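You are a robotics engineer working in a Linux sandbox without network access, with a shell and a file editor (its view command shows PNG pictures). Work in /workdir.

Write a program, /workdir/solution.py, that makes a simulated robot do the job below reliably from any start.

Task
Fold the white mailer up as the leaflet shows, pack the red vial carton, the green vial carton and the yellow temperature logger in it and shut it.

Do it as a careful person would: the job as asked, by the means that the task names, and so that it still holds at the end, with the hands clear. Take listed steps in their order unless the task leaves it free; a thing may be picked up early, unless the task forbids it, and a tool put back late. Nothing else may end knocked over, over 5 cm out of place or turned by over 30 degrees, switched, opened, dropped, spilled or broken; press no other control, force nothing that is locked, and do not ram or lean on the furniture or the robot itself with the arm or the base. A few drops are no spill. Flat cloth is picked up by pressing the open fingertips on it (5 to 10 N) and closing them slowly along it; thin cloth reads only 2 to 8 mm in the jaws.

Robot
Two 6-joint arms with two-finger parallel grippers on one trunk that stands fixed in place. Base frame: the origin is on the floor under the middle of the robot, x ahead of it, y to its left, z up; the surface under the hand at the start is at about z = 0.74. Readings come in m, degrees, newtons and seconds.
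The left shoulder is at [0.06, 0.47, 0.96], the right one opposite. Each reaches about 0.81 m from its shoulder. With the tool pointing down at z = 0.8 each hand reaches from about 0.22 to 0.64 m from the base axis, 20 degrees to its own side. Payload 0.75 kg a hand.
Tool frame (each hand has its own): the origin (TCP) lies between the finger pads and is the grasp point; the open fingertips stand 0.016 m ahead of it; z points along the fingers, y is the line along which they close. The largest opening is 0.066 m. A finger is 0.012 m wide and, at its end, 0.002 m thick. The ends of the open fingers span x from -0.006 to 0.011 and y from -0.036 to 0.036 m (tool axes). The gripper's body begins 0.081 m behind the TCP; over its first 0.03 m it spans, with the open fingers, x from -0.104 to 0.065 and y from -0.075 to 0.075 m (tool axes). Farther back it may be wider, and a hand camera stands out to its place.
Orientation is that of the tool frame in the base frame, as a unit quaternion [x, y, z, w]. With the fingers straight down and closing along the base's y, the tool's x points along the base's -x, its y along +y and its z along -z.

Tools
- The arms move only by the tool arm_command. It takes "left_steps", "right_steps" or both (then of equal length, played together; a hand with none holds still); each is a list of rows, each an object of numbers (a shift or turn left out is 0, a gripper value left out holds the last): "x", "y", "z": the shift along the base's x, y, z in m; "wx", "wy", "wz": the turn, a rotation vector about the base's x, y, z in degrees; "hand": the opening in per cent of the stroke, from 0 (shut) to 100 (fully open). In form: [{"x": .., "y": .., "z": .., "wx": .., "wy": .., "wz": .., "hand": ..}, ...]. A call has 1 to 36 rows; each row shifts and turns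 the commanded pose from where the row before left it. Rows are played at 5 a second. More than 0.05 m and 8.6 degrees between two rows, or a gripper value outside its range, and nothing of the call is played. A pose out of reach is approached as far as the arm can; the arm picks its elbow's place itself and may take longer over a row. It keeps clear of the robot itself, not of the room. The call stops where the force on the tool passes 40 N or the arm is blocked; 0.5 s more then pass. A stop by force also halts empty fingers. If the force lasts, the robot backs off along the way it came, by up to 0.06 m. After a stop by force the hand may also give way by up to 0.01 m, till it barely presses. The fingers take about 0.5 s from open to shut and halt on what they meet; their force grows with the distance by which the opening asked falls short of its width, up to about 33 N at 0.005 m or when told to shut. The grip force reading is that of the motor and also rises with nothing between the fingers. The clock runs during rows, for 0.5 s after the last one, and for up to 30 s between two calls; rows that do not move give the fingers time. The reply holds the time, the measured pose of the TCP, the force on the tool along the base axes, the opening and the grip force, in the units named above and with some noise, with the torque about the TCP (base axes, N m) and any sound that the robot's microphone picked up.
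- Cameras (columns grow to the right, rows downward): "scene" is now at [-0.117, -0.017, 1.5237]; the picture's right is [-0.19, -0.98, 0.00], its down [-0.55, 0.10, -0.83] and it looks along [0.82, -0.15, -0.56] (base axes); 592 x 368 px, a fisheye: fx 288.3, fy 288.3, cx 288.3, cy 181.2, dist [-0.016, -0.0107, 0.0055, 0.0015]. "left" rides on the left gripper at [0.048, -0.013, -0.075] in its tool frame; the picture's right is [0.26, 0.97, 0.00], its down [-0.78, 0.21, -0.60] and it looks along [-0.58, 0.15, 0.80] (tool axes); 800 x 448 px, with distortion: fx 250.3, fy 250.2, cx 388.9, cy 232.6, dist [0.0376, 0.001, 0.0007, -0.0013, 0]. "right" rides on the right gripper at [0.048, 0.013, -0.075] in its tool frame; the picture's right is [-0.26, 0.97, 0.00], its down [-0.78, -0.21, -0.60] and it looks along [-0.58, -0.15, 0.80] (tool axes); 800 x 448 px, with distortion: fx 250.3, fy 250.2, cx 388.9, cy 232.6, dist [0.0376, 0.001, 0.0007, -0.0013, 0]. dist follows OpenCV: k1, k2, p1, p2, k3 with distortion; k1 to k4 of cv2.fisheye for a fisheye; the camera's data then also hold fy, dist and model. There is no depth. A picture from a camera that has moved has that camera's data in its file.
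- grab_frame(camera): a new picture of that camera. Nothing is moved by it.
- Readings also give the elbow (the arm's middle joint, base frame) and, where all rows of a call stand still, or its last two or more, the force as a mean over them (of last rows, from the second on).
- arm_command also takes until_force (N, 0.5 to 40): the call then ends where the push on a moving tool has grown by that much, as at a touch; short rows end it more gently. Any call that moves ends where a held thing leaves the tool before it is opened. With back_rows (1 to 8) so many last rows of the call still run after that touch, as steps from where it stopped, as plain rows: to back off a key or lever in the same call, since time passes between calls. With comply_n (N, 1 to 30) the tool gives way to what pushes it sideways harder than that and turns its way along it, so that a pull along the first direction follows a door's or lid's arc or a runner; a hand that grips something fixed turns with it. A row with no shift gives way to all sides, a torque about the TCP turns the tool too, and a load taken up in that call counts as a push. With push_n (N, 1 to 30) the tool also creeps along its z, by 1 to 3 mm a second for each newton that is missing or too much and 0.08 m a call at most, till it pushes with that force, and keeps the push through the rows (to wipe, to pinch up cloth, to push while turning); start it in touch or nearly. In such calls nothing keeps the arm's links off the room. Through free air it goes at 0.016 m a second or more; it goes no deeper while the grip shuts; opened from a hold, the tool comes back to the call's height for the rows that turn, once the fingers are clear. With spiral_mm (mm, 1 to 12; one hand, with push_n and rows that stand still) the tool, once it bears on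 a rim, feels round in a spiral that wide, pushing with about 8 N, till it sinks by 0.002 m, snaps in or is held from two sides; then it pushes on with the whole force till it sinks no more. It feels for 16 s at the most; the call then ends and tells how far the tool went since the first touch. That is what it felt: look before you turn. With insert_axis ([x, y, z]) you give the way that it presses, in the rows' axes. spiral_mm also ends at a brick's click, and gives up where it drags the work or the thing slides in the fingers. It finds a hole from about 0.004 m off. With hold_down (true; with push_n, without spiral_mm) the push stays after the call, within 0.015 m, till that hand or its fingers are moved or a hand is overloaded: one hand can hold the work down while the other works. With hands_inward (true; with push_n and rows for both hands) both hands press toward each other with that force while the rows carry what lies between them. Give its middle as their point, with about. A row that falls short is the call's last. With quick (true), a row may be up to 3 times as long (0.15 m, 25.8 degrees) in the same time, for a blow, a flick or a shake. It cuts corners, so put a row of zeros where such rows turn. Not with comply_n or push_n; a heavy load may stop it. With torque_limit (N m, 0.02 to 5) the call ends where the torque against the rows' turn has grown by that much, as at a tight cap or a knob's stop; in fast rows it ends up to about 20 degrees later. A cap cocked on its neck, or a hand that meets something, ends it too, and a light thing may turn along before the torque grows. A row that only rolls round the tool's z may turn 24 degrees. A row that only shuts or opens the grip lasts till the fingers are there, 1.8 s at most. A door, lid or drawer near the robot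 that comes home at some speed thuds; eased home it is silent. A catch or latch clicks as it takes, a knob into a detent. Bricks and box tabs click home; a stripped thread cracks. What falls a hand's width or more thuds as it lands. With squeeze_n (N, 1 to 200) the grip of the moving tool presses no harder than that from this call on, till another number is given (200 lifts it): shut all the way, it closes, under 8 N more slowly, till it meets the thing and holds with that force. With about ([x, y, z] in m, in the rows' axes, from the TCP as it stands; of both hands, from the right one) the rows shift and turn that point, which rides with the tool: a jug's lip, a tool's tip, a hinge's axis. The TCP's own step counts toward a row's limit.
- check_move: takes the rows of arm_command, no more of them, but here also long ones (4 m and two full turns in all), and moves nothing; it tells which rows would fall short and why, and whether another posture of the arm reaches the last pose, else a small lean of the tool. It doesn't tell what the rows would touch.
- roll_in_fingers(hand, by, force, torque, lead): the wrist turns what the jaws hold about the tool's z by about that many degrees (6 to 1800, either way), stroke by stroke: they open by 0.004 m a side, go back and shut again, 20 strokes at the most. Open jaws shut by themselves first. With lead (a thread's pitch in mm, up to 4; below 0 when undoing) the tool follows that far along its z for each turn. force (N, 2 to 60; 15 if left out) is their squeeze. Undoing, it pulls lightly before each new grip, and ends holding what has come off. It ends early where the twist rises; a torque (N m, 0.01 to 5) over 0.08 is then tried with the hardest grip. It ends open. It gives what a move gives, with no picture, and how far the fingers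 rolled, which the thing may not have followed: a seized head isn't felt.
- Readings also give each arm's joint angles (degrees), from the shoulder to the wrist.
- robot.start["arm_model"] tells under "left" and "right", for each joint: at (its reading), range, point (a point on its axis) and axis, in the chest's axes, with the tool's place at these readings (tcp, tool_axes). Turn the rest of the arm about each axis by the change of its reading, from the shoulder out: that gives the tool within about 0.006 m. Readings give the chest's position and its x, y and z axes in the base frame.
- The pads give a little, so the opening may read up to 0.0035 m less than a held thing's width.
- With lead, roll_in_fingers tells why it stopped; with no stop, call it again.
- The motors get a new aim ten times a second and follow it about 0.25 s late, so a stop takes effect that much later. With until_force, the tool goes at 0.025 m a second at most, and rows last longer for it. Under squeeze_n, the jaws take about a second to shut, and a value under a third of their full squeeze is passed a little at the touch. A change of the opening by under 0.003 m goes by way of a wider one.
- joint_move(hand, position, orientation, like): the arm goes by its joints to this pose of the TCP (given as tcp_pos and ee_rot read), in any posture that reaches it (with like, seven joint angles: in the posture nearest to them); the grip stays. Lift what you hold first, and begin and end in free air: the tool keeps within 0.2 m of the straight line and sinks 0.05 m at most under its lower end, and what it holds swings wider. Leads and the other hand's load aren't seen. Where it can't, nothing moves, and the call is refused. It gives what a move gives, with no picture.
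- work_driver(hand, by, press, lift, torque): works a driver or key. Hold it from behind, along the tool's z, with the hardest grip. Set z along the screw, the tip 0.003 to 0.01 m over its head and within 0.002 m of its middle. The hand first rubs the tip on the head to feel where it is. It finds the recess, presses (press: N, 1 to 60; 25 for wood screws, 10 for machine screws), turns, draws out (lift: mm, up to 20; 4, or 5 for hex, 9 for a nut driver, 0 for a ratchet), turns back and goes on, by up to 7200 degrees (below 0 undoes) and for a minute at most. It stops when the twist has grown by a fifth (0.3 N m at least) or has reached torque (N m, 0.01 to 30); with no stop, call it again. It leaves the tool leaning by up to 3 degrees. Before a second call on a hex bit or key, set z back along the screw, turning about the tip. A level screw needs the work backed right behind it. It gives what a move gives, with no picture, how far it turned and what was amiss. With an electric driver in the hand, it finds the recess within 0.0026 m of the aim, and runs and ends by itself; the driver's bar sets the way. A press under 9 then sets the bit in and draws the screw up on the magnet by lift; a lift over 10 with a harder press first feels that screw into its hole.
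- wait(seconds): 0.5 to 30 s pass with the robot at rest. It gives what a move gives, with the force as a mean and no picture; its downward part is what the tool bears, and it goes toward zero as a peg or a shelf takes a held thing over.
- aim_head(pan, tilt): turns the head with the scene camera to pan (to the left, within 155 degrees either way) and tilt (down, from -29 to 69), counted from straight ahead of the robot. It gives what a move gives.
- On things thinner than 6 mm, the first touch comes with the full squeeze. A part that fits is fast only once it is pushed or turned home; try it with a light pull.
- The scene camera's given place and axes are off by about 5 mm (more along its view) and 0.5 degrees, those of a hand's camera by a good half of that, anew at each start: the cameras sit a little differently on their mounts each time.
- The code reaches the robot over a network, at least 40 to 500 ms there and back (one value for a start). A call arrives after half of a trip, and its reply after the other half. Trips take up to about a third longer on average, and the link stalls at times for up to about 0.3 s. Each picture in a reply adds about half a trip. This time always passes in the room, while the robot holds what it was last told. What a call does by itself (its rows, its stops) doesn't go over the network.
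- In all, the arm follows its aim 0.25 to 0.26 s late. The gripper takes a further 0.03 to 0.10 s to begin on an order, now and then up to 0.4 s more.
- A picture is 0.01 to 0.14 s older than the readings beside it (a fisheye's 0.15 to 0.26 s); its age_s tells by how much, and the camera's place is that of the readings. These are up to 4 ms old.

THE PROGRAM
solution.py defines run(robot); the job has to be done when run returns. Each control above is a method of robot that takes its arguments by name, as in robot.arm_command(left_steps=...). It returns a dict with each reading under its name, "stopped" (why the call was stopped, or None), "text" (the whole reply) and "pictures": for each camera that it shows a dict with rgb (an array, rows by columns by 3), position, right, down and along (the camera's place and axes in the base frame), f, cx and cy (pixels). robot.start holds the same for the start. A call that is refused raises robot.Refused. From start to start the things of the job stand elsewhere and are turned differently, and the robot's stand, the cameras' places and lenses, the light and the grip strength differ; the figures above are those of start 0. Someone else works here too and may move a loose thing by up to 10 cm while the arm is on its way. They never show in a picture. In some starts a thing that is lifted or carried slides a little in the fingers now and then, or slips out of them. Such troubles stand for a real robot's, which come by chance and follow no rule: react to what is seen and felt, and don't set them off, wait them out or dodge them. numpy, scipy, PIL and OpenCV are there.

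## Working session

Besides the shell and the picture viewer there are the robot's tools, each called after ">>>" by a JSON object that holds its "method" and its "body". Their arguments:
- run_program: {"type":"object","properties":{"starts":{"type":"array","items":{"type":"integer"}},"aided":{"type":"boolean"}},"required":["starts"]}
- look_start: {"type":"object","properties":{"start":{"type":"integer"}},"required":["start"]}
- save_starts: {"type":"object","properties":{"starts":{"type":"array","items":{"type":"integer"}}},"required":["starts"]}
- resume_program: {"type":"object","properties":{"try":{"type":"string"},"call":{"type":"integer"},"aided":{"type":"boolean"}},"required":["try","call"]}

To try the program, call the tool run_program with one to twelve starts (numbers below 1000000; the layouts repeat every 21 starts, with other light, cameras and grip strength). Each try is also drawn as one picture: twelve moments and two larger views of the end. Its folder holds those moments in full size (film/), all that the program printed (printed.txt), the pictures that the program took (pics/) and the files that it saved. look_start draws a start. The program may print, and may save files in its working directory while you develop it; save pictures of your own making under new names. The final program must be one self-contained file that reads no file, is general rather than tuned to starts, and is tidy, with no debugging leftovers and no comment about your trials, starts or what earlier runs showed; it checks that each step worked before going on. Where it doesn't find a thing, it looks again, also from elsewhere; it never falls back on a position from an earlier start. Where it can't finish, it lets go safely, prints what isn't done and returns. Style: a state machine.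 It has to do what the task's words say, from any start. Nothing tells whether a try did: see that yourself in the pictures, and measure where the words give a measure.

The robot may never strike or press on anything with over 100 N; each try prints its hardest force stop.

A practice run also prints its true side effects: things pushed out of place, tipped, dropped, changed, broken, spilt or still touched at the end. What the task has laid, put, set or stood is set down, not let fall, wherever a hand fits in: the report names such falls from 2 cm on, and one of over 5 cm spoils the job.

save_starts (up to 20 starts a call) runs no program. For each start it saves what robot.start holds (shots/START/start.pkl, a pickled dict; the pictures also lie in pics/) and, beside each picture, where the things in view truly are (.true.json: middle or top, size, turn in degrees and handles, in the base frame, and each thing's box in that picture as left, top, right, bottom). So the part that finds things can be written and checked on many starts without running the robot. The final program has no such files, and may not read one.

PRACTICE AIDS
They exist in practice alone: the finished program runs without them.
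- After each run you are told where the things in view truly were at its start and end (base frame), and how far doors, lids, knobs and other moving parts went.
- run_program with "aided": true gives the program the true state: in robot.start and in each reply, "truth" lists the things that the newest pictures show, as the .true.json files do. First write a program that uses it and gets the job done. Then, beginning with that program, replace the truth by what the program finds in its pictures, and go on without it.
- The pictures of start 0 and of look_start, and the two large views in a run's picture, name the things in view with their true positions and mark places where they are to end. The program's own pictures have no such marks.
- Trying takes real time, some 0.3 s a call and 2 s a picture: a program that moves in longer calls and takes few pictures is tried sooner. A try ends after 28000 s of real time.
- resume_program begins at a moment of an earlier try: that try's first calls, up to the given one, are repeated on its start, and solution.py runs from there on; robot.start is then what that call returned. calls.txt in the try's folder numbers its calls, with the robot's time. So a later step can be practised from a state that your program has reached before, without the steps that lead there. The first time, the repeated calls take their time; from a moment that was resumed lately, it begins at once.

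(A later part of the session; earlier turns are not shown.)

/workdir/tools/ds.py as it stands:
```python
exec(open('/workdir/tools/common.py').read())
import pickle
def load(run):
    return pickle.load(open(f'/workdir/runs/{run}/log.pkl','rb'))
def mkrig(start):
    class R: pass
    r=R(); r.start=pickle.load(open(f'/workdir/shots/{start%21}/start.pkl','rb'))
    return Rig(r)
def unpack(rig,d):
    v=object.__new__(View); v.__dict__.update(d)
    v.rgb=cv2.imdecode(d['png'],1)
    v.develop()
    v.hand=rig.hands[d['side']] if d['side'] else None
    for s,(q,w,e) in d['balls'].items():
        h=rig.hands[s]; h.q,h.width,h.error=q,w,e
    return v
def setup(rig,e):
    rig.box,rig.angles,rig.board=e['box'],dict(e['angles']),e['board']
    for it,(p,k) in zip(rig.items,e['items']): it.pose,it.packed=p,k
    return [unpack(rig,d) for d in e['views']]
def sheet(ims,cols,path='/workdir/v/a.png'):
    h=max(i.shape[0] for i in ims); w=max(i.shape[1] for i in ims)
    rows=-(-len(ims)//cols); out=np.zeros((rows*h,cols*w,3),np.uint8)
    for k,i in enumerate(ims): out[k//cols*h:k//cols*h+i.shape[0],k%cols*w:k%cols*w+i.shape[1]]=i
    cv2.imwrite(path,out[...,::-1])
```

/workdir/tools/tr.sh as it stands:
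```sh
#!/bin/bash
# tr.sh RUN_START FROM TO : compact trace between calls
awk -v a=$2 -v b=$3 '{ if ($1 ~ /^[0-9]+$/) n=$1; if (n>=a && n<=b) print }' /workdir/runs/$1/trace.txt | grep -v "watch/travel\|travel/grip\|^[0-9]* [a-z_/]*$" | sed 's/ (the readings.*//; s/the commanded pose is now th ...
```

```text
truly, at the start (base frame, m): white mailer middle [0.325, -0.025, 0.741], turned -123.0 degrees; red vial carton middle [0.332, 0.299, 0.756], turned -112.0 degrees; white mailer inside top [0.328, -0.027, 0.743], turned -123.0 degrees; green vial carton middle [0.528, 0.233, 0.756], turned -91.0 degrees; yellow temperature logger middle [0.394, -0.39, 0.749], turned -57.0 degrees; white mailer left inner wall middle [0.43, 0.138, 0.741], turned to 0.0 degrees (shut 90.0, open 0.0); white mailer left wall top middle [0.412, 0.109, 0.741], turned to 0.0 degrees (shut 90.0, open 0.0); white mailer left outer wall middle [0.393, 0.08, 0.741], turned to -0.0 degrees (shut 90.0, open 0.0); white mailer left front ear middle [0.316, 0.116, 0.741], turned to -0.0 degrees (shut 90.0, open 0.0); white mailer left back ear middle [0.457, 0.025, 0.741], turned to 0.0 degrees (shut 90.0, open 0.0); white mailer right back ear middle [0.334, -0.166, 0.741], turned to 0.0 degrees (shut 90.0, open 0.0); white mailer back wall middle [0.397, -0.072, 0.741], turned to -0.0 degrees (shut 90.0, open 0.0); white mailer right outer wall middle [0.257, -0.13, 0.741], turned to -0.0 degrees (shut 90.0, open 0.0); white mailer right wall top middle [0.238, -0.159, 0.741], turned to 0.0 degrees (shut 90.0, open 0.0); white mailer right lid wing middle [0.41, -0.206, 0.741], turned to 0.0 degrees (shut 90.0, open 0.0); white mailer lid middle [0.467, -0.117, 0.741], turned to -0.0 degrees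 (shut 90.0, open 0.0)
truly, at the end (base frame, m): white mailer left wall top middle [0.361, 0.077, 0.804], turned to 93.9 degrees (shut 90.0, open 0.0); white mailer right wall top middle [0.356, -0.104, 0.804], turned to 93.0 degrees (shut 90.0, open 0.0); white mailer left outer wall middle [0.361, 0.08, 0.773], turned to 89.6 degrees (shut 90.0, open 0.0); white mailer left lid wing middle [0.363, 0.068, 0.779], turned to 90.1 degrees (shut 90.0, open 0.0); white mailer left inner wall middle [0.361, 0.073, 0.773], turned to 85.5 degrees (shut 90.0, open 0.0); white mailer right outer wall middle [0.356, -0.107, 0.773], turned to 89.6 degrees (shut 90.0, open 0.0); white mailer right inner wall middle [0.357, -0.1, 0.773], turned to 86.4 degrees (shut 90.0, open 0.0); white mailer right lid wing middle [0.359, -0.095, 0.779], turned to 91.5 degrees (shut 90.0, open 0.0); white mailer lid middle [0.36, -0.014, 0.802], turned to 92.4 degrees (shut 90.0, open 0.0); white mailer front wall middle [0.304, -0.012, 0.773], turned to 88.8 degrees (shut 90.0, open 0.0); white mailer back wall middle [0.413, -0.015, 0.773], turned to 90.2 degrees (shut 90.0, open 0.0)
truly, parts that move: white mailer left inner wall turns from 90 (shut) to 0 (open) degrees: 0 at the start, -0.1 to 109.9 on the way, 85.5 at the end; white mailer left wall top turns from 90 (shut) to 0 (open) degrees: 0 at the start, -0.1 to 98.2 on the way, 93.9 at the end; white mailer left outer wall turns from 90 (shut) to 0 (open) degrees: -0 at the start, -0.1 to 90.4 on the way, 89.6 at the end; white mailer left front ear turns from 90 (shut) to 0 (open) degrees: -0 at the start, -76.3 to 172 on the way, 89.5 at the end; white mailer left back ear turns from 90 (shut) to 0 (open) degrees: 0 at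 the start, -74.9 to 172 on the way, 89.5 at the end; white mailer right back ear turns from 90 (shut) to 0 (open) degrees: 0 at the start, -74.9 to 172 on the way, 89.5 at the end; white mailer back wall turns from 90 (shut) to 0 (open) degrees: -0 at the start, -0 to 161.8 on the way, 90.2 at the end; white mailer right outer wall turns from 90 (shut) to 0 (open) degrees: -0 at the start, -1.5 to 90.3 on the way, 89.6 at the end
back wall: stopped in row 4 (right hand): the force on the tool passed its limit at 40 N
@30 front wall: stopped in row 6 (right hand): the force on the tool passed its limit at 40 N
@311 front wall: stopped in row 4 (left hand): the force on the tool passed its limit at 40 N
@352 END shut 884 Linner=86 Ltop=94 Louter=90 Lfe=90 Lbe=90 Rbe=90 back=90 Router=90 Rtop=93 Rwing=92 lid=92 Rinner=86 front=89 tuck=87 Lwing=90 Rfe=90 cpu 86

start 45: the program ran to its end; ended at 1322 s after 906 calls; force stops 1, the hardest at 40 N; side effects: none; picture: runs/097_start45/film.png
truly, at the start (base frame, m): white mailer middle [0.262, 0.038, 0.741], turned -75.0 degrees; red vial carton middle [0.341, 0.275, 0.756], turned -66.0 degrees; white mailer inside top [0.266, 0.039, 0.743], turned -75.0 degrees; green vial carton middle [0.426, 0.287, 0.756], turned -53.0 degrees; yellow temperature logger middle [0.354, -0.345, 0.749], turned -96.0 degrees; white mailer left lid wing middle [0.4, 0.182, 0.741], turned to 0.0 degrees (shut 90.0, open 0.0); white mailer left back ear middle [0.315, 0.169, 0.741], turned to 0.0 degrees (shut 90.0, open 0.0); white mailer right outer wall middle [0.293, -0.083, 0.741], turned to -0.0 degrees (shut 90.0, open 0.0); white mailer right wall top middle [0.302, -0.117, 0.741], turned to 0.0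 degrees (shut 90.0, open 0.0); white mailer right front ear middle [0.209, -0.093, 0.741], turned to -0.0 degrees (shut 90.0, open 0.0); white mailer lid middle [0.426, 0.08, 0.741], turned to -0.0 degrees (shut 90.0, open 0.0); white mailer right inner wall middle [0.31, -0.15, 0.741], turned to 0.0 degrees (shut 90.0, open 0.0); white mailer back wall middle [0.345, 0.059, 0.741], turned to -0.0 degrees (shut 90.0, open 0.0); white mailer left outer wall middle [0.231, 0.159, 0.741], turned to -0.0 degrees (shut 90.0, open 0.0); white mailer left wall top middle [0.222, 0.193, 0.741], turned to 0.0 degrees (shut 90.0, open 0.0); white mailer right back ear middle [0.372, -0.051, 0.741], turned to 0.0 degrees (shut 90.0, open 0.0)
truly, at the end (base frame, m): white mailer left wall top middle [0.354, 0.063, 0.804], turned to 93.8 degrees (shut 90.0, open 0.0); white mailer right wall top middle [0.352, -0.118, 0.805], turned to 87.7 degrees (shut 90.0, open 0.0); white mailer left outer wall middle [0.354, 0.066, 0.773], turned to 89.6 degrees (shut 90.0, open 0.0); white mailer left lid wing middle [0.358, 0.054, 0.779], turned to 90.2 degrees (shut 90.0, open 0.0); white mailer left inner wall middle [0.354, 0.059, 0.773], turned to 85.5 degrees (shut 90.0, open 0.0); white mailer right outer wall middle [0.352, -0.121, 0.773], turned to 89.5 degrees (shut 90.0, open 0.0); white mailer right inner wall middle [0.352, -0.114, 0.774], turned to 91.7 degrees (shut 90.0, open 0.0); white mailer right lid wing middle [0.357, -0.11, 0.779], turned to 90.0 degrees (shut 90.0, open 0.0); white mailer lid middle [0.357, -0.028, 0.802], turned to 94.6 degrees (shut 90.0, open 0.0); white mailer tuck flap middle [0.304, -0.027, 0.772], turned to 84.6 degrees (shut 90.0, open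 0.0); white mailer front wall middle [0.299, -0.027, 0.773], turned to 89.0 degrees (shut 90.0, open 0.0); white mailer back wall middle [0.408, -0.028, 0.773], turned to 87.9 degrees (shut 90.0, open 0.0)
truly, parts that move: white mailer left lid wing turns from 90 (shut) to 0 (open) degrees: 0 at the start, -16.1 to 172 on the way, 90.2 at the end; white mailer left back ear turns from 90 (shut) to 0 (open) degrees: 0 at the start, -74.9 to 172 on the way, 89.5 at the end; white mailer right outer wall turns from 90 (shut) to 0 (open) degrees: -0 at the start, -3.9 to 90.4 on the way, 89.5 at the end; white mailer right wall top turns from 90 (shut) to 0 (open) degrees: 0 at the start, -0.6 to 98.1 on the way, 87.7 at the end; white mailer right front ear turns from 90 (shut) to 0 (open) degrees: -0 at the start, -77.8 to 172 on the way, 89.5 at the end; white mailer lid turns from 90 (shut) to 0 (open) degrees: -0 at the start, -92.5 to 94.7 on the way, 94.6 at the end; white mailer right inner wall turns from 90 (shut) to 0 (open) degrees: 0 at the start, -0.6 to 109 on the way, 91.7 at the end; white mailer back wall turns from 90 (shut) to 0 (open) degrees: -0 at the start, -0.1 to 161.9 on the way, 87.9 at the end
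back wall: the yellow temperature logger is not held properly
@120 right side: the right side flap does not come off the table
@461 left side: stopped in row 6 (right hand): the force on the tool passed its limit at 40 N
@541 right wing: the right wing panel stands at 10 degrees
@664 END shut 906 Lwing=90 Lbe=90 Router=90 Rtop=88 Rfe=90 lid=95 Rinner=92 back=88 Louter=90 Ltop=94 Rbe=90 Linner=86 front=89 tuck=85 Rwing=90 Lfe=90 cpu 87

start 46: the program ran to its end; ended at 1117 s after 862 calls; force stops 1, the hardest at 40 N; side effects: none; picture: runs/097_start46/film.png
truly, at the start (base frame, m): white mailer middle [0.333, -0.034, 0.741], turned -121.0 degrees; red vial carton middle [0.332, 0.261, 0.756], turned -115.0 degrees; white mailer inside top [0.336, -0.036, 0.743], turned -121.0 degrees; green vial carton middle [0.44, 0.279, 0.756], turned -54.0 degrees; yellow temperature logger middle [0.31, -0.356, 0.749], turned -87.0 degrees; white mailer right back ear middle [0.347, -0.175, 0.741], turned to 0.0 degrees (shut 90.0, open 0.0); white mailer back wall middle [0.407, -0.078, 0.741], turned to -0.0 degrees (shut 90.0, open 0.0); white mailer right lid wing middle [0.425, -0.211, 0.741], turned to 0.0 degrees (shut 90.0, open 0.0); white mailer lid middle [0.479, -0.121, 0.741], turned to -0.0 degrees (shut 90.0, open 0.0); white mailer right outer wall middle [0.269, -0.141, 0.741], turned to -0.0 degrees (shut 90.0, open 0.0); white mailer left inner wall middle [0.432, 0.133, 0.741], turned to 0.0 degrees (shut 90.0, open 0.0); white mailer right wall top middle [0.251, -0.171, 0.741], turned to 0.0 degrees (shut 90.0, open 0.0); white mailer left wall top middle [0.415, 0.103, 0.741], turned to 0.0 degrees (shut 90.0,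 open 0.0); white mailer tuck flap middle [0.547, -0.162, 0.741], turned to -0.0 degrees (shut 90.0, open 0.0); white mailer left outer wall middle [0.397, 0.073, 0.741], turned to -0.0 degrees (shut 90.0, open 0.0); white mailer left front ear middle [0.319, 0.107, 0.741], turned to -0.0 degrees (shut 90.0, open 0.0)
truly, at the end (base frame, m): white mailer left wall top middle [0.366, 0.081, 0.804], turned to 93.2 degrees (shut 90.0, open 0.0); white mailer left outer wall middle [0.366, 0.084, 0.773], turned to 89.6 degrees (shut 90.0, open 0.0); white mailer left lid wing middle [0.367, 0.073, 0.779], turned to 89.7 degrees (shut 90.0, open 0.0); white mailer left inner wall middle [0.366, 0.077, 0.773], turned to 86.1 degrees (shut 90.0, open 0.0); white mailer right wall top middle [0.365, -0.099, 0.804], turned to 90.9 degrees (shut 90.0, open 0.0); white mailer right outer wall middle [0.365, -0.103, 0.773], turned to 89.6 degrees (shut 90.0, open 0.0); white mailer right lid wing middle [0.366, -0.091, 0.779], turned to 89.7 degrees (shut 90.0, open 0.0); white mailer right inner wall middle [0.365, -0.096, 0.773], turned to 88.5 degrees (shut 90.0, open 0.0); white mailer lid middle [0.366, -0.009, 0.802], turned to 91.9 degrees (shut 90.0, open 0.0); white mailer back wall middle [0.419, -0.01, 0.773], turned to 90.6 degrees (shut 90.0, open 0.0); white mailer front wall middle [0.311, -0.009, 0.773], turned to 89.7 degrees (shut 90.0, open 0.0)
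truly, parts that move: white mailer right back ear turns from 90 (shut) to 0 (open) degrees: 0 at the start, -76.2 to 172 on the way, 89.5 at the end; white mailer back wall turns from 90 (shut) to 0 (open) degrees: -0 at the start, -0 to 162.5 on the way, 90.6 at the end; white mailer right lid wing turns from 90 (shut) to 0 (open) degrees: 0 at the start, -6.3 to 172 on the way, 89.7 at the end; white mailer lid turns from 90 (shut) to 0 (open) degrees: -0 at the start, -92.6 to 91.9 on the way, 91.9 at the end; white mailer right outer wall turns from 90 (shut) to 0 (open) degrees: -0 at the start, -1.5 to 90.4 on the way, 89.6 at the end; white mailer left inner wall turns from 90 (shut) to 0 (open) degrees: 0 at the start, -0.1 to 105.5 on the way, 86.1 at the end; white mailer right wall top turns from 90 (shut) to 0 (open) degrees: 0 at the start, -0.1 to 98.7 on the way, 90.9 at the end; white mailer left wall top turns from 90 (shut) to 0 (open) degrees: 0 at the start, -0.2 to 98.2 on the way, 93.2 at the end
front wall: stopped in row 8 (right hand): the force on the tool passed its limit at 40 N
@286 green carton: the green vial carton is not held properly
@712 END shut 862 Rbe=90 back=91 Rwing=90 lid=92 Router=90 Linner=86 Rtop=91 Ltop=93 tuck=88 Louter=90 Lfe=90 Rinner=88 Lbe=90 Lwing=90 front=90 Rfe=90 cpu 71

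start 48: the program ran to its end; ended at 1103 s after 787 calls; force stops 0; side effects: none; picture: runs/097_start48/film.png
truly, at the start (base frame, m): white mailer middle [0.28, -0.041, 0.741], turned -117.0 degrees; red vial carton middle [0.276, 0.232, 0.756], turned -112.0 degrees; white mailer inside top [0.284, -0.043, 0.743], turned -117.0 degrees; green vial carton middle [0.493, 0.25, 0.756], turned -73.0 degrees; yellow temperature logger middle [0.226, -0.434, 0.749], turned -82.0 degrees; white mailer right lid wing middle [0.384, -0.211, 0.741], turned to 0.0 degrees (shut 90.0, open 0.0); white mailer right back ear middle [0.304, -0.18, 0.741], turned to 0.0 degrees (shut 90.0, open 0.0); white mailer lid middle [0.431, -0.117, 0.741], turned to -0.0 degrees (shut 90.0, open 0.0); white mailer back wall middle [0.357, -0.08, 0.741], turned to -0.0 degrees (shut 90.0, open 0.0); white mailer right outer wall middle [0.224, -0.153, 0.741], turned to -0.0 degrees (shut 90.0, open 0.0); white mailer tuck flap middle [0.503, -0.153, 0.741], turned to -0.0 degrees (shut 90.0, open 0.0); white mailer right inner wall middle [0.193, -0.214, 0.741], turned to 0.0 degrees (shut 90.0, open 0.0); white mailer left inner wall middle [0.367, 0.132, 0.741], turned to 0.0 degrees (shut 90.0, open 0.0); white mailer left wall top middle [0.352, 0.102, 0.741], turned to 0.0 degrees (shut 90.0, open 0.0); white mailer left lid wing middle [0.479, -0.023, 0.741], turned to 0.0 degrees (shut 90.0, open 0.0); white mailer left outer wall middle [0.336, 0.071, 0.741], turned to -0.0 degrees (shut 90.0, open 0.0)
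truly, at the end (base frame, m): white mailer middle [0.358, -0.015, 0.741], turned -90.0 degrees; red vial carton middle [0.354, -0.067, 0.759], turned -1.0 degrees; white mailer inside top [0.362, -0.015, 0.743], turned -90.0 degrees; green vial carton middle [0.355, 0.033, 0.759], turned -3.0 degrees; yellow temperature logger middle [0.205, -0.439, 0.749], turned -75.0 degrees; white mailer left lid wing middle [0.437, 0.067, 0.857], turned to 90.1 degrees (shut 90.0, open 0.0); white mailer left wall top middle [0.358, 0.075, 0.805], turned to 87.7 degrees (shut 90.0, open 0.0); white mailer left outer wall middle [0.358, 0.078, 0.773], turned to 89.6 degrees (shut 90.0, open 0.0); white mailer left inner wall middle [0.358, 0.071, 0.774], turned to 91.7 degrees (shut 90.0, open 0.0); white mailer tuck flap middle [0.486, -0.016, 0.902], turned to 58.2 degrees (shut 90.0, open 0.0); white mailer right front ear middle [0.328, -0.105, 0.771], turned to 89.5 degrees (shut 90.0, open 0.0); white mailer lid middle [0.452, -0.015, 0.839], turned to -47.9 degrees (shut 90.0, open 0.0); white mailer right wall top middle [0.358, -0.105, 0.805], turned to 87.2 degrees (shut 90.0, open 0.0); white mailer right inner wall middle [0.358, -0.102, 0.774], turned to 92.1 degrees (shut 90.0, open 0.0); white mailer right back ear middle [0.388, -0.105, 0.772], turned to 89.5 degrees (shut 90.0, open 0.0); white mailer back wall middle [0.412, -0.015, 0.773], turned to 89.6 degrees (shut 90.0, open 0.0)
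truly, parts that move: white mailer right lid wing turns from 90 (shut) to 0 (open) degrees: 0 at the start, -3 to 172 on the way, 90 at the end; white mailer right back ear turns from 90 (shut) to 0 (open) degrees: 0 at the start, -75.9 to 172 on the way, 89.5 at the end; white mailer lid turns from 90 (shut) to 0 (open) degrees: -0 at the start, -93.3 to 1.3 on the way, -47.9 at the end; white mailer back wall turns from 90 (shut) to 0 (open) degrees: -0 at the start, -0 to 162.4 on the way, 89.6 at the end; white mailer right outer wall turns from 90 (shut) to 0 (open) degrees: -0 at the start, -0.3 to 90.3 on the way, 89.6 at the end; white mailer tuck flap turns from 90 (shut) to 0 (open) degrees: -0 at the start, -1.3 to 122.8 on the way, 58.2 at the end; white mailer right inner wall turns from 90 (shut) to 0 (open) degrees: 0 at the start, 0 to 110.1 on the way, 92.1 at the end; white mailer left inner wall turns from 90 (shut) to 0 (open) degrees: 0 at the start, -0.1 to 110.1 on the way, 91.7 at the end
logger: the yellow temperature logger is not held properly
@695 logger: the yellow temperature logger is not held properly
@719 logger: out of reach
@741 logger: the fingers do not get round the yellow temperature logger
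@762 logger: the fingers do not get round the yellow temperature logger
not done: logger, shut
END logger 787 Rwing=90 Rbe=90 lid=-48 back=90 Router=90 tuck=58 Rinner=92 Linner=92 Ltop=88 Lwing=90 Louter=90 Lbe=90 front=91 Lfe=90 Rfe=90 Rtop=87 cpu 69
```

```bash
cd /workdir && ls runs | tail -5 && wc -l dev/*.py && cat tools/tq.sh && cat tools/packed.py | head -40
```

```text
097_start45
097_start46
097_start47
097_start48
097_start52
    37 dev/calib.py
   199 dev/debug.py
   118 dev/kin.py
   131 dev/model.py
   579 dev/moves.py
   437 dev/rig.py
   426 dev/steps.py
   338 dev/track.py
   165 dev/view.py
  2430 total
#!/bin/bash
/workdir/tools/tr.sh $1 $2 $3 300 | grep -v "${4:-XXXX}" | sed 's/ \(Ltop\|Rtop\|Linner\|Rinner\)[:=][-+0-9]*//g; s/ \[\(red\|green\|yellow\)[^]]*\]//g' | cut -c1-170
exec(open('/workdir/tools/ds.py').read())
import sys
for r in sys.argv[1:]:
    L=pickle.load(open(f'/workdir/runs/{r}/log.pkl','rb'))['log']
    es=[e for e in L if e['state']=='logger' and e['kind']=='track']
    if not es: continue
    e=es[-1]; B=e['true'][0] if e['true'][0] is not None else e['box']
    s=r+' '
    for n,t in e['truth'].items():
        if 'carton' in n or 'logger' in n:
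            P=inv(B)@on_table(*t['centre'][:2],t['yaw'])
            y=(yaw_of(P)+90)%180-90
            half=(32 if 'carton' in n else 30)*abs(np.sin(np.radians(y)))+(16 if 'carton' in n else 18)*np.cos(np.radians(y))
            s+=f"{n[:3]} u{P[0,3]*1e3:.0f} v{P[1,3]*1e3:.0f} y{y:.0f} face {abs(P[1,3]*1e3)+half:.0f} z{t['centre'][2]*1e3-740:.0f}| "
    s+=' '.join(f"{n.replace('lid wing','')}={t['now']:.0f}" for n,t in e['truth'].items() if 'wing' in n or n in('lid','tuck flap'))
    es=[e for e in L if e['state']=='shut' and e['kind']=='track']
    if len(es)>2: s+=' -> '+' '.join(f"{n.replace('lid wing','')}={t['now']:.0f}" for n,t in es[2]['truth'].items() if 'wing' in n or n in('lid',))
    print(s)
```

```bash
cd /workdir && cat dev/steps.py
```

```text
# ---------------------------------------------------------------- looking and checking

WORK_Y = -0.04      # the mailer is folded this far to the left of the robot's middle
PACKING = (0.365, -0.01, 0)      # where it stands while the lid is worked and the things are packed


def locate(rig, *hands, loose=()):
    """Finds the mailer's pose and angles anew, from the head and from these hands."""
    views = [rig.look(hand) for hand in (None, *hands)]
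    for item in rig.items:
        if not item.packed:
            notice(rig, item, views[0])
    track(rig, views, loose)
    return views[0]


def inspect(rig, *loose):
    """Looks the mailer over with all cameras but that of a hand which holds it."""
    free = [hand for hand in rig.hands.values() if hand is not rig.holder]
    for hand in free:
        rig.watch(hand)
    return locate(rig, *free, loose=loose)


def confirm(rig, *hands):
    """Makes sure that the mailer is still about where the hands were sent."""
    before = rig.box
    locate(rig, *hands)
    if gap(before, rig.box)[0] > 0.015 or gap(before, rig.box)[1] > 8:
        raise Trouble('the mailer has moved')


def expect(rig, name, low, high):
    if not low <= rig.angles[name] <= high:
        raise Trouble(f'the {name} panel stands at {rig.angles[name]:.0f} degrees')


def seek(rig, item):
    """Looks for a thing from the head, then with both hands from several places."""
    if item.pose is not None or notice(rig, item, rig.look()):
        return
    for x, y in ((0.3, 0.3), (0.5, 0.3), (0.3, 0.1)):
        for hand in rig.hands.values():
            rig.travel(hand, [pose((x, WORK_Y + hand.sign * y, 0.97), (0.15, 0, -1), (0, 1, 0), (1, 0, 0))], STROKE)
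            if notice(rig, item, rig.look(hand)) or notice(rig, item, rig.look()):
                return
            rig.watch(hand)
    raise Trouble(f'the {item.name} is not in sight')


def release(rig):
    if rig.holder:
        leave_inside(rig, rig.holder)
        rig.holder = None
        inspect(rig)


def take_hold(rig, hand, v, width):
    """Has this hand, and no other, stand inside the mailer."""
    release(rig)
    stand_inside(rig, hand, v, width)
    rig.holder = hand
    rig.watch(rig.other(hand))
    confirm(rig, rig.other(hand))


def bring(rig, x, y, yaw, slack=1.0):
    """Slides the mailer to where the next step suits the arms."""
    goal = on_table(x, y, yaw)
    for tries in range(5):
        if gap(rig.box, goal)[0] < 0.012 * slack and gap(rig.box, goal)[1] < 4 * slack + max(0, tries - 1):
            return
        release(rig)
        holds = {}
        for hand in rig.hands.values():
            holds[hand], opening = sliding_hold(rig, hand)
            rig.travel(hand, [holds[hand](rig.box, 50), holds[hand](rig.box, 3), holds[hand](goal, 3)], opening)
        confirm(rig, rig.left, rig.right)
        slide(rig, goal, holds, 2.5 + 1.5 * min(tries, 2))
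        inspect(rig)
        slack = max(slack, 1)
    raise Trouble('the mailer does not slide to its place')


def in_the_way(points, margin=0):
    """Whether any of these points lies where the hands come low while they fold."""
    x, y = np.abs(points[:, :2] - (0.392, WORK_Y)).T - margin
    return (((x < 0.16) & (y < 0.325)) | ((x < 0.09) & (y < 0.39))).any()


def way_in(box, hand, item, v):
    """The way by which a hand brings a thing into the mailer, to v beside the middle of its floor."""
    u = -6 if item.place else 5      # so the leaning fingers that hold the logger meet the cartons at their middles
    places = (-15, hand.sign * 200, 42), (-15, hand.sign * 165, 82), (-15, v, 82), (u, v, 82), (u, v, 6)
    return [box @ frame(mm(*place)) for place in places]


def set_aside(rig, hand, item):
    """Takes a thing to the nearest spot that is out of the way and from which it can be packed."""
    others = cKDTree(np.vstack([other.points() for other in rig.items if other is not item]))
    spots = [on_table(x, WORK_Y + hand.sign * y, yaw) for x in np.arange(0.26, 0.58, 0.015)
             for y in np.arange(0.35, 0.47, 0.015) for yaw in (0, 90)]
    for spot in sorted(spots, key=lambda spot: gap(spot, item.pose)[0]):
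        points, way = item.points(spot), [shift(0, 0, 0.04) @ spot, spot]
        same = gap(spot, item.pose)[0] < 0.02 and abs(spot[:3, 0] @ item.pose[:3, 0]) > 0.95
        if (not same and not in_the_way(points, 0.008) and points[:, 1].max() < 0.39 and others.query(points)[0].min() > 0.026
                and route_of(rig, hand, item, spot, way_in(on_table(*PACKING), hand, item, item.place))
                and route_of(rig, hand, item, item.pose, way)):
            carry(rig, hand, item, way)
            return inspect(rig)
    raise Trouble(f'the {item.name} cannot be set aside')


def hand_for(rig, item):
    return rig.left if item.pose[1, 3] > rig.box[1, 3] else rig.right


def clear_table(rig):
    """Sets aside what lies in the way."""
    for item in rig.items:
        seek(rig, item)
    for item in rig.items:
        if in_the_way(item.points()):
            release(rig)
            set_aside(rig, hand_for(rig, item), item)


# ---------------------------------------------------------------- the states of the job

def find_mailer(rig):
    """The flat blank's rough place, with the head's picture that shows it."""
    for pan, tilt in ((0, 48), (15, 55), (-15, 55), (0, 38)):
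        rig.take(rig.robot.aim_head(pan=pan, tilt=tilt))
        scene = rig.look()
        box = find_blank(scene)
        if box is not None:
            return box, scene
    raise Trouble('the mailer is not in sight')


def survey(rig):
    """Finds the blank and the leaflet, and calibrates the arms and the cameras on the blank."""
    hands, rig.box, rig.head = list(rig.hands.values()), None, np.eye(4)
    for hand in hands:
        hand.error, hand.mount = 0 * hand.error, hand.mount_read
        rig.jump(hand, hand.joints_for(aim((0.33, hand.sign * 0.36, 1.02), -UP, (0, 1, 0)), hand.q)[0])
    rig.grip({hand: STROKE for hand in hands})
    box, scene = find_mailer(rig)
    rough, seen, misfit = box, [], np.inf
    for hand in hands:
        s, c = hand.sign, np.maximum(box[:3, 3], (0.3, -1, 0))
        for p, lean, roll in (((20, 100, 150), (-0.35, 0.35), 0), ((0, 100, 100), (0, 0.35), 70), ((0, 60, 80), (0, 0.8), 0)):
            place = aim(c + mm(*p) * (1, s, 1), (lean[0], -s * lean[1], -1), (0, 1, 0)) @ turn(UP, s * roll)
            rig.move({hand: place}, speed=0.2, spin=38)
            view = rig.look(hand)
            if hand.mount is hand.mount_read:
                hand.mount_read = inv(hand.tcp) @ view.reported
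                hand.mount = fit_mount(view, hand.mount_read, hand.width)[0]
                view.pose = hand.camera(view.q)
            fit = sight_blank(view, box)
            if fit:
                seen.append((view, *fit))
                box, misfit = calibrate(hands, seen, box)
        rig.move({hand: aim(c + (0, s * 0.22, 0.14), (0, -s * 0.5, -1), (0, 1, 0))}, speed=0.2)
    if len(seen) < 5 or misfit > 2 or gap(rough, box)[0] > 0.03:
        raise Trouble('the views of the mailer do not agree')
    rig.box = on_table(*box[:2, 3], yaw_of(box))
    camera = fit_camera(scene, inv(rig.box) @ scene.reported, BLANK_EDGES, scene.pale, (6, 4, 3, 2, 2),
                        (0.007, np.radians(0.7)), 10)[0]
    rig.head = rig.box @ camera @ inv(scene.reported)
    scene.pose = rig.head @ scene.reported
    rig.board = find_board(scene, rig.box)
    for item in rig.items:
        notice(rig, item, scene)


def raise_wall(rig, wall):
    hand, helper = rig.left, rig.right
    ear = f'{hand.side} {wall} ear'
    if wall == 'back':
        bring(rig, min(0.33, rig.board - 0.288), WORK_Y, -10)
    else:
        bring(rig, 0.357, WORK_Y, -6, 2)
    clear_table(rig)
    if rig.angles[wall] < 84:
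        if rig.angles[wall] < 30:
            hold_wall(rig, wall, helper)
            confirm(rig, hand)
            for _ in range(3):
                if rig.angles[ear] < 16:
                    rub_ear(rig, wall, hand)
                    rig.angles[ear] = 20
                    locate(rig, hand, loose=[ear])
            expect(rig, ear, 14, 60)
        pinch_ear(rig, wall, hand)
        if rig.angles[wall] < 30:
            let_go(rig, helper, mm(0, helper.sign * 60, 40))
        lay_wall_over(rig, wall, hand, helper)
        locate(rig, helper, loose=[wall])
        expect(rig, wall, 130, 170)
        press_wall(rig, wall, helper, hand)
        inspect(rig, wall)
    expect(rig, wall, 84, 110)


def lid_back(rig):
    hand, helper = rig.left, rig.right
    bring(rig, 0.357, WORK_Y, -6)
    if rig.angles['lid'] > -33:
        hold(rig, helper, (-40, hand.sign * 30), (0.15, hand.sign * 0.1, -1), (1, 0, 0), 0, 14)
        confirm(rig, hand)
        bend_lid_back(rig, hand)
        let_go(rig, helper, mm(-10, 0, 90))
        inspect(rig, 'lid')
    expect(rig, 'lid', -65, -33)


def fold_ears(rig, hand):
    """Folds the two ears on a hand's side, which also stands their walls up true."""
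    ears = {wall: f'{hand.side} {wall} ear' for wall in ('front', 'back')}
    due = lambda wall: rig.angles[ears[wall]] < 80 or (rig.angles[wall] < 85.5 and not rig.locked)
    if any(map(due, ears)):
        bring(rig, 0.388, WORK_Y, -3, 1 if hand is rig.left else 2)
        clear_table(rig)
        take_hold(rig, rig.other(hand), 25 if hand is rig.left else 38, 0.051)
    for wall, ear in ears.items():
        if due(wall):
            fold_ear(rig, wall, hand)
            inspect(rig, ear)
        expect(rig, ear, 80, 110)


def lock_side(rig, hand):
    flap = [f'{hand.side} {name}' for name in ('outer', 'top', 'inner')]
    height = lambda: apply(folded(flap[2], rig.angles), mm(0, hand.sign * 224, 0))[2]
    if hand.side not in rig.locked:
        if rig.angles[flap[0]] < 20:
            fold_ears(rig, hand)
            bring(rig, 0.388, WORK_Y, -3, 2.5)
            clear_table(rig)
        take_hold(rig, rig.other(hand), 25 if rig.locked else 38, 0.04)
        for _ in range(5):
            if height() < 0.016:
                rub_side(rig, hand)
                locate(rig, hand, loose=flap)
        if height() < 0.016:
            raise Trouble(f'the {hand.side} side flap does not come off the table')
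        if rig.angles[flap[0]] < 24:
            lift_side(rig, hand)
            locate(rig, hand, loose=flap)
            expect(rig, flap[0], 20, 70)
        roll_side(rig, hand)
        inspect(rig, *flap)
        expect(rig, flap[0], 84, 96)
        rig.locked.append(hand.side)
        rig.angles.update(locked_angles(hand.side), front=90, back=90)


def set_sides(rig):
    """Presses both side walls home, on the way to where the lid is worked."""
    bring(rig, *PACKING, 0)


def crease_lid(rig, hand):
    wing = hand.side + ' wing'
    if rig.angles['tuck'] < 45 or rig.angles[wing] < 84:
        bring(rig, *PACKING, 2)
        release(rig)
        rig.holder = rig.other(hand)
        if any(item.packed for item in rig.items):
            hold_ridge(rig, rig.holder)
        else:
            hold(rig, rig.holder, (-10, rig.holder.sign * 5), (0, hand.sign * 0.25, -1), (1, 0, 0), 0.022, 12)
        confirm(rig, hand)
    if rig.angles['tuck'] < 45:
        lid = rig.angles['lid']
        lead_tuck(rig, hand, 244, (lid, 125), (lid, 58))      # no farther: the flap's spring is to hold the lid shut
        inspect(rig, 'tuck', 'lid')
        expect(rig, 'tuck', 45, 80)
    if rig.angles[wing] < 84:
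        fold_wing(rig, hand)
        inspect(rig, wing, 'lid')
        expect(rig, wing, 84, 115)


def lies_at(rig, item, scene):
    """Where a thing lies across the floor (mm), if it is in its place: a carton on each side, the logger between."""
    v = place_across(rig, item, scene) if item.packed else None
    return v if v is not None and abs(v - 1.3 * item.place) < 24 else None


def pack(rig, count):
    """Lays the first so many things in the mailer."""
    release(rig)
    bring(rig, *PACKING, 2)
    scene = inspect(rig)
    for item in rig.items[:count]:
        if lies_at(rig, item, scene) is not None:
            continue
        item.packed = False
        notice(rig, item, scene)
        seek(rig, item)
        hand, inside = hand_for(rig, item), in_mailer(rig, item.pose[:3, 3])
        v = item.place if item.place or inside else part_cartons(rig, hand, scene)
        way = way_in(rig.box, hand, item, v)[3 * inside:]
        if not route_of(rig, hand, item, item.pose, way):
            set_aside(rig, hand, item)
        carry(rig, hand, item, way)
        item.packed, scene = True, inspect(rig)
        if lies_at(rig, item, scene) is None:
            raise Trouble(f'the {item.name} is not in its place')


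def part_cartons(rig, hand, scene):
    """Sees to it that the fingers with the logger fit between the cartons. Returns the middle between them."""
    for _ in range(3):
        right, left = (lies_at(rig, carton, scene) for carton in rig.items[:2])
        if right is None or left is None:
            break
        if left - right > 91:
            return (left + right) / 2
        make_room(rig, hand, (left + right) / 2)
        scene = inspect(rig)
    raise Trouble('the cartons leave no room between them')


def reopen_lid(rig, hand, helper):
    """Bends a lid that has sprung out again back to where it was, and creases its wings anew."""
    hold_ridge(rig, helper)
    confirm(rig, hand)
    lead_tuck(rig, hand, 256, (-80, rig.angles['tuck']), (-42, rig.angles['tuck']))
    leave_ridge(rig, helper)
    inspect(rig, 'lid', 'tuck')
    expect(rig, 'lid', -65, -10)
    for side in (hand, helper):
        rig.angles[side.side + ' wing'] = 80
        crease_lid(rig, side)
    release(rig)


def shut(rig):
    hand, helper = rig.right, rig.left
    if rig.angles['lid'] < 57:
        bring(rig, *PACKING, 2)
        if rig.angles['lid'] > -10:
            reopen_lid(rig, hand, helper)
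        hold_ridge(rig, helper)
        confirm(rig, hand)
        catch_tuck(rig, hand)
        leave_ridge(rig, helper)
        rig.watch(helper)
        locate(rig, helper, loose=('lid', 'tuck'))
        expect(rig, 'lid', 10, 70)
        expect(rig, 'tuck', 80, 128)
        back_up(rig, helper)
        seat_lid(rig, hand)
        let_go(rig, helper, mm(15, helper.sign * 30, 60))
        inspect(rig, 'lid', 'tuck')
        expect(rig, 'lid', 57, 100)
    press_lid(rig, hand)
    inspect(rig, 'lid', 'tuck')
    expect(rig, 'lid', 80, 100)


def back_off(rig):
    """Lets go safely: puts back what is carried, and draws both hands out the way they point."""
    for hand in rig.hands.values():
        hand.stopped()
        hand.lead = LEAD.mean(0)
        rig.resume(hand, hand.chain.fk(hand.q + hand.lead))
    if rig.load and rig.load[0].width > 0.01:
        put_back(rig)
    rig.load = rig.holder = None
    for hand in rig.hands.values():
        if hand.tip[2, 3] < TABLE + 0.17:
            inside = rig.box is not None and in_mailer(rig, hand.tip[:3, 3]) and hand.opening > 0.033 and hand.tip[2, 3] < TABLE + 0.012
            rig.grip({hand: 0.03 if inside else max(hand.opening, min(STROKE, hand.width + 0.014))}, squeeze_n=200)
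            out = shift(0, 0, 0.003) @ hand.aimed @ shift(0, 0, -0.07)
            rig.move({hand: out}, speed=0.06)
            rig.move({hand: shift(0, 0, 0.03) @ out})


def recover(rig):
    """Lets go, and finds out anew how everything stands."""
    back_off(rig)
    if rig.box is not None:
        inspect(rig, *free_creases(rig))
        rig.locked = [side for side in rig.locked if rig.angles[side + ' outer'] > 80]


def states(rig):
    left, right = rig.left, rig.right
    return [('survey', survey), ('back wall', raise_wall, 'back'), ('lid back', lid_back),
            ('front wall', raise_wall, 'front'), ('left ears', fold_ears, left), ('right ears', fold_ears, right),
            ('right side', lock_side, right), ('left side', lock_side, left), ('set sides', set_sides),
            ('right wing', crease_lid, right), ('left wing', crease_lid, left), ('red carton', pack, 1),
            ('green carton', pack, 2), ('logger', pack, 3), ('shut', shut)]


def work(rig, index=0, troubled=False):
    table, failures = states(rig), Counter()
    while index < len(table):
        name, step, *arguments = table[index]
        enter(rig, name, troubled)
        try:
            if troubled:
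                recover(rig)
            step(rig, *arguments)
            index, troubled = index + 1, False
        except (Trouble, rig.robot.Refused) as trouble:
            print(f'{name}: {trouble}')
            failures[name], troubled = failures[name] + 1, True
            if failures[name] > 4:
                back_off(rig)
                print('not done:', ', '.join(state[0] for state in table[index:]))
                return


def enter(rig, name, troubled):
    pass


def run(robot):
    work(Rig(robot))
```

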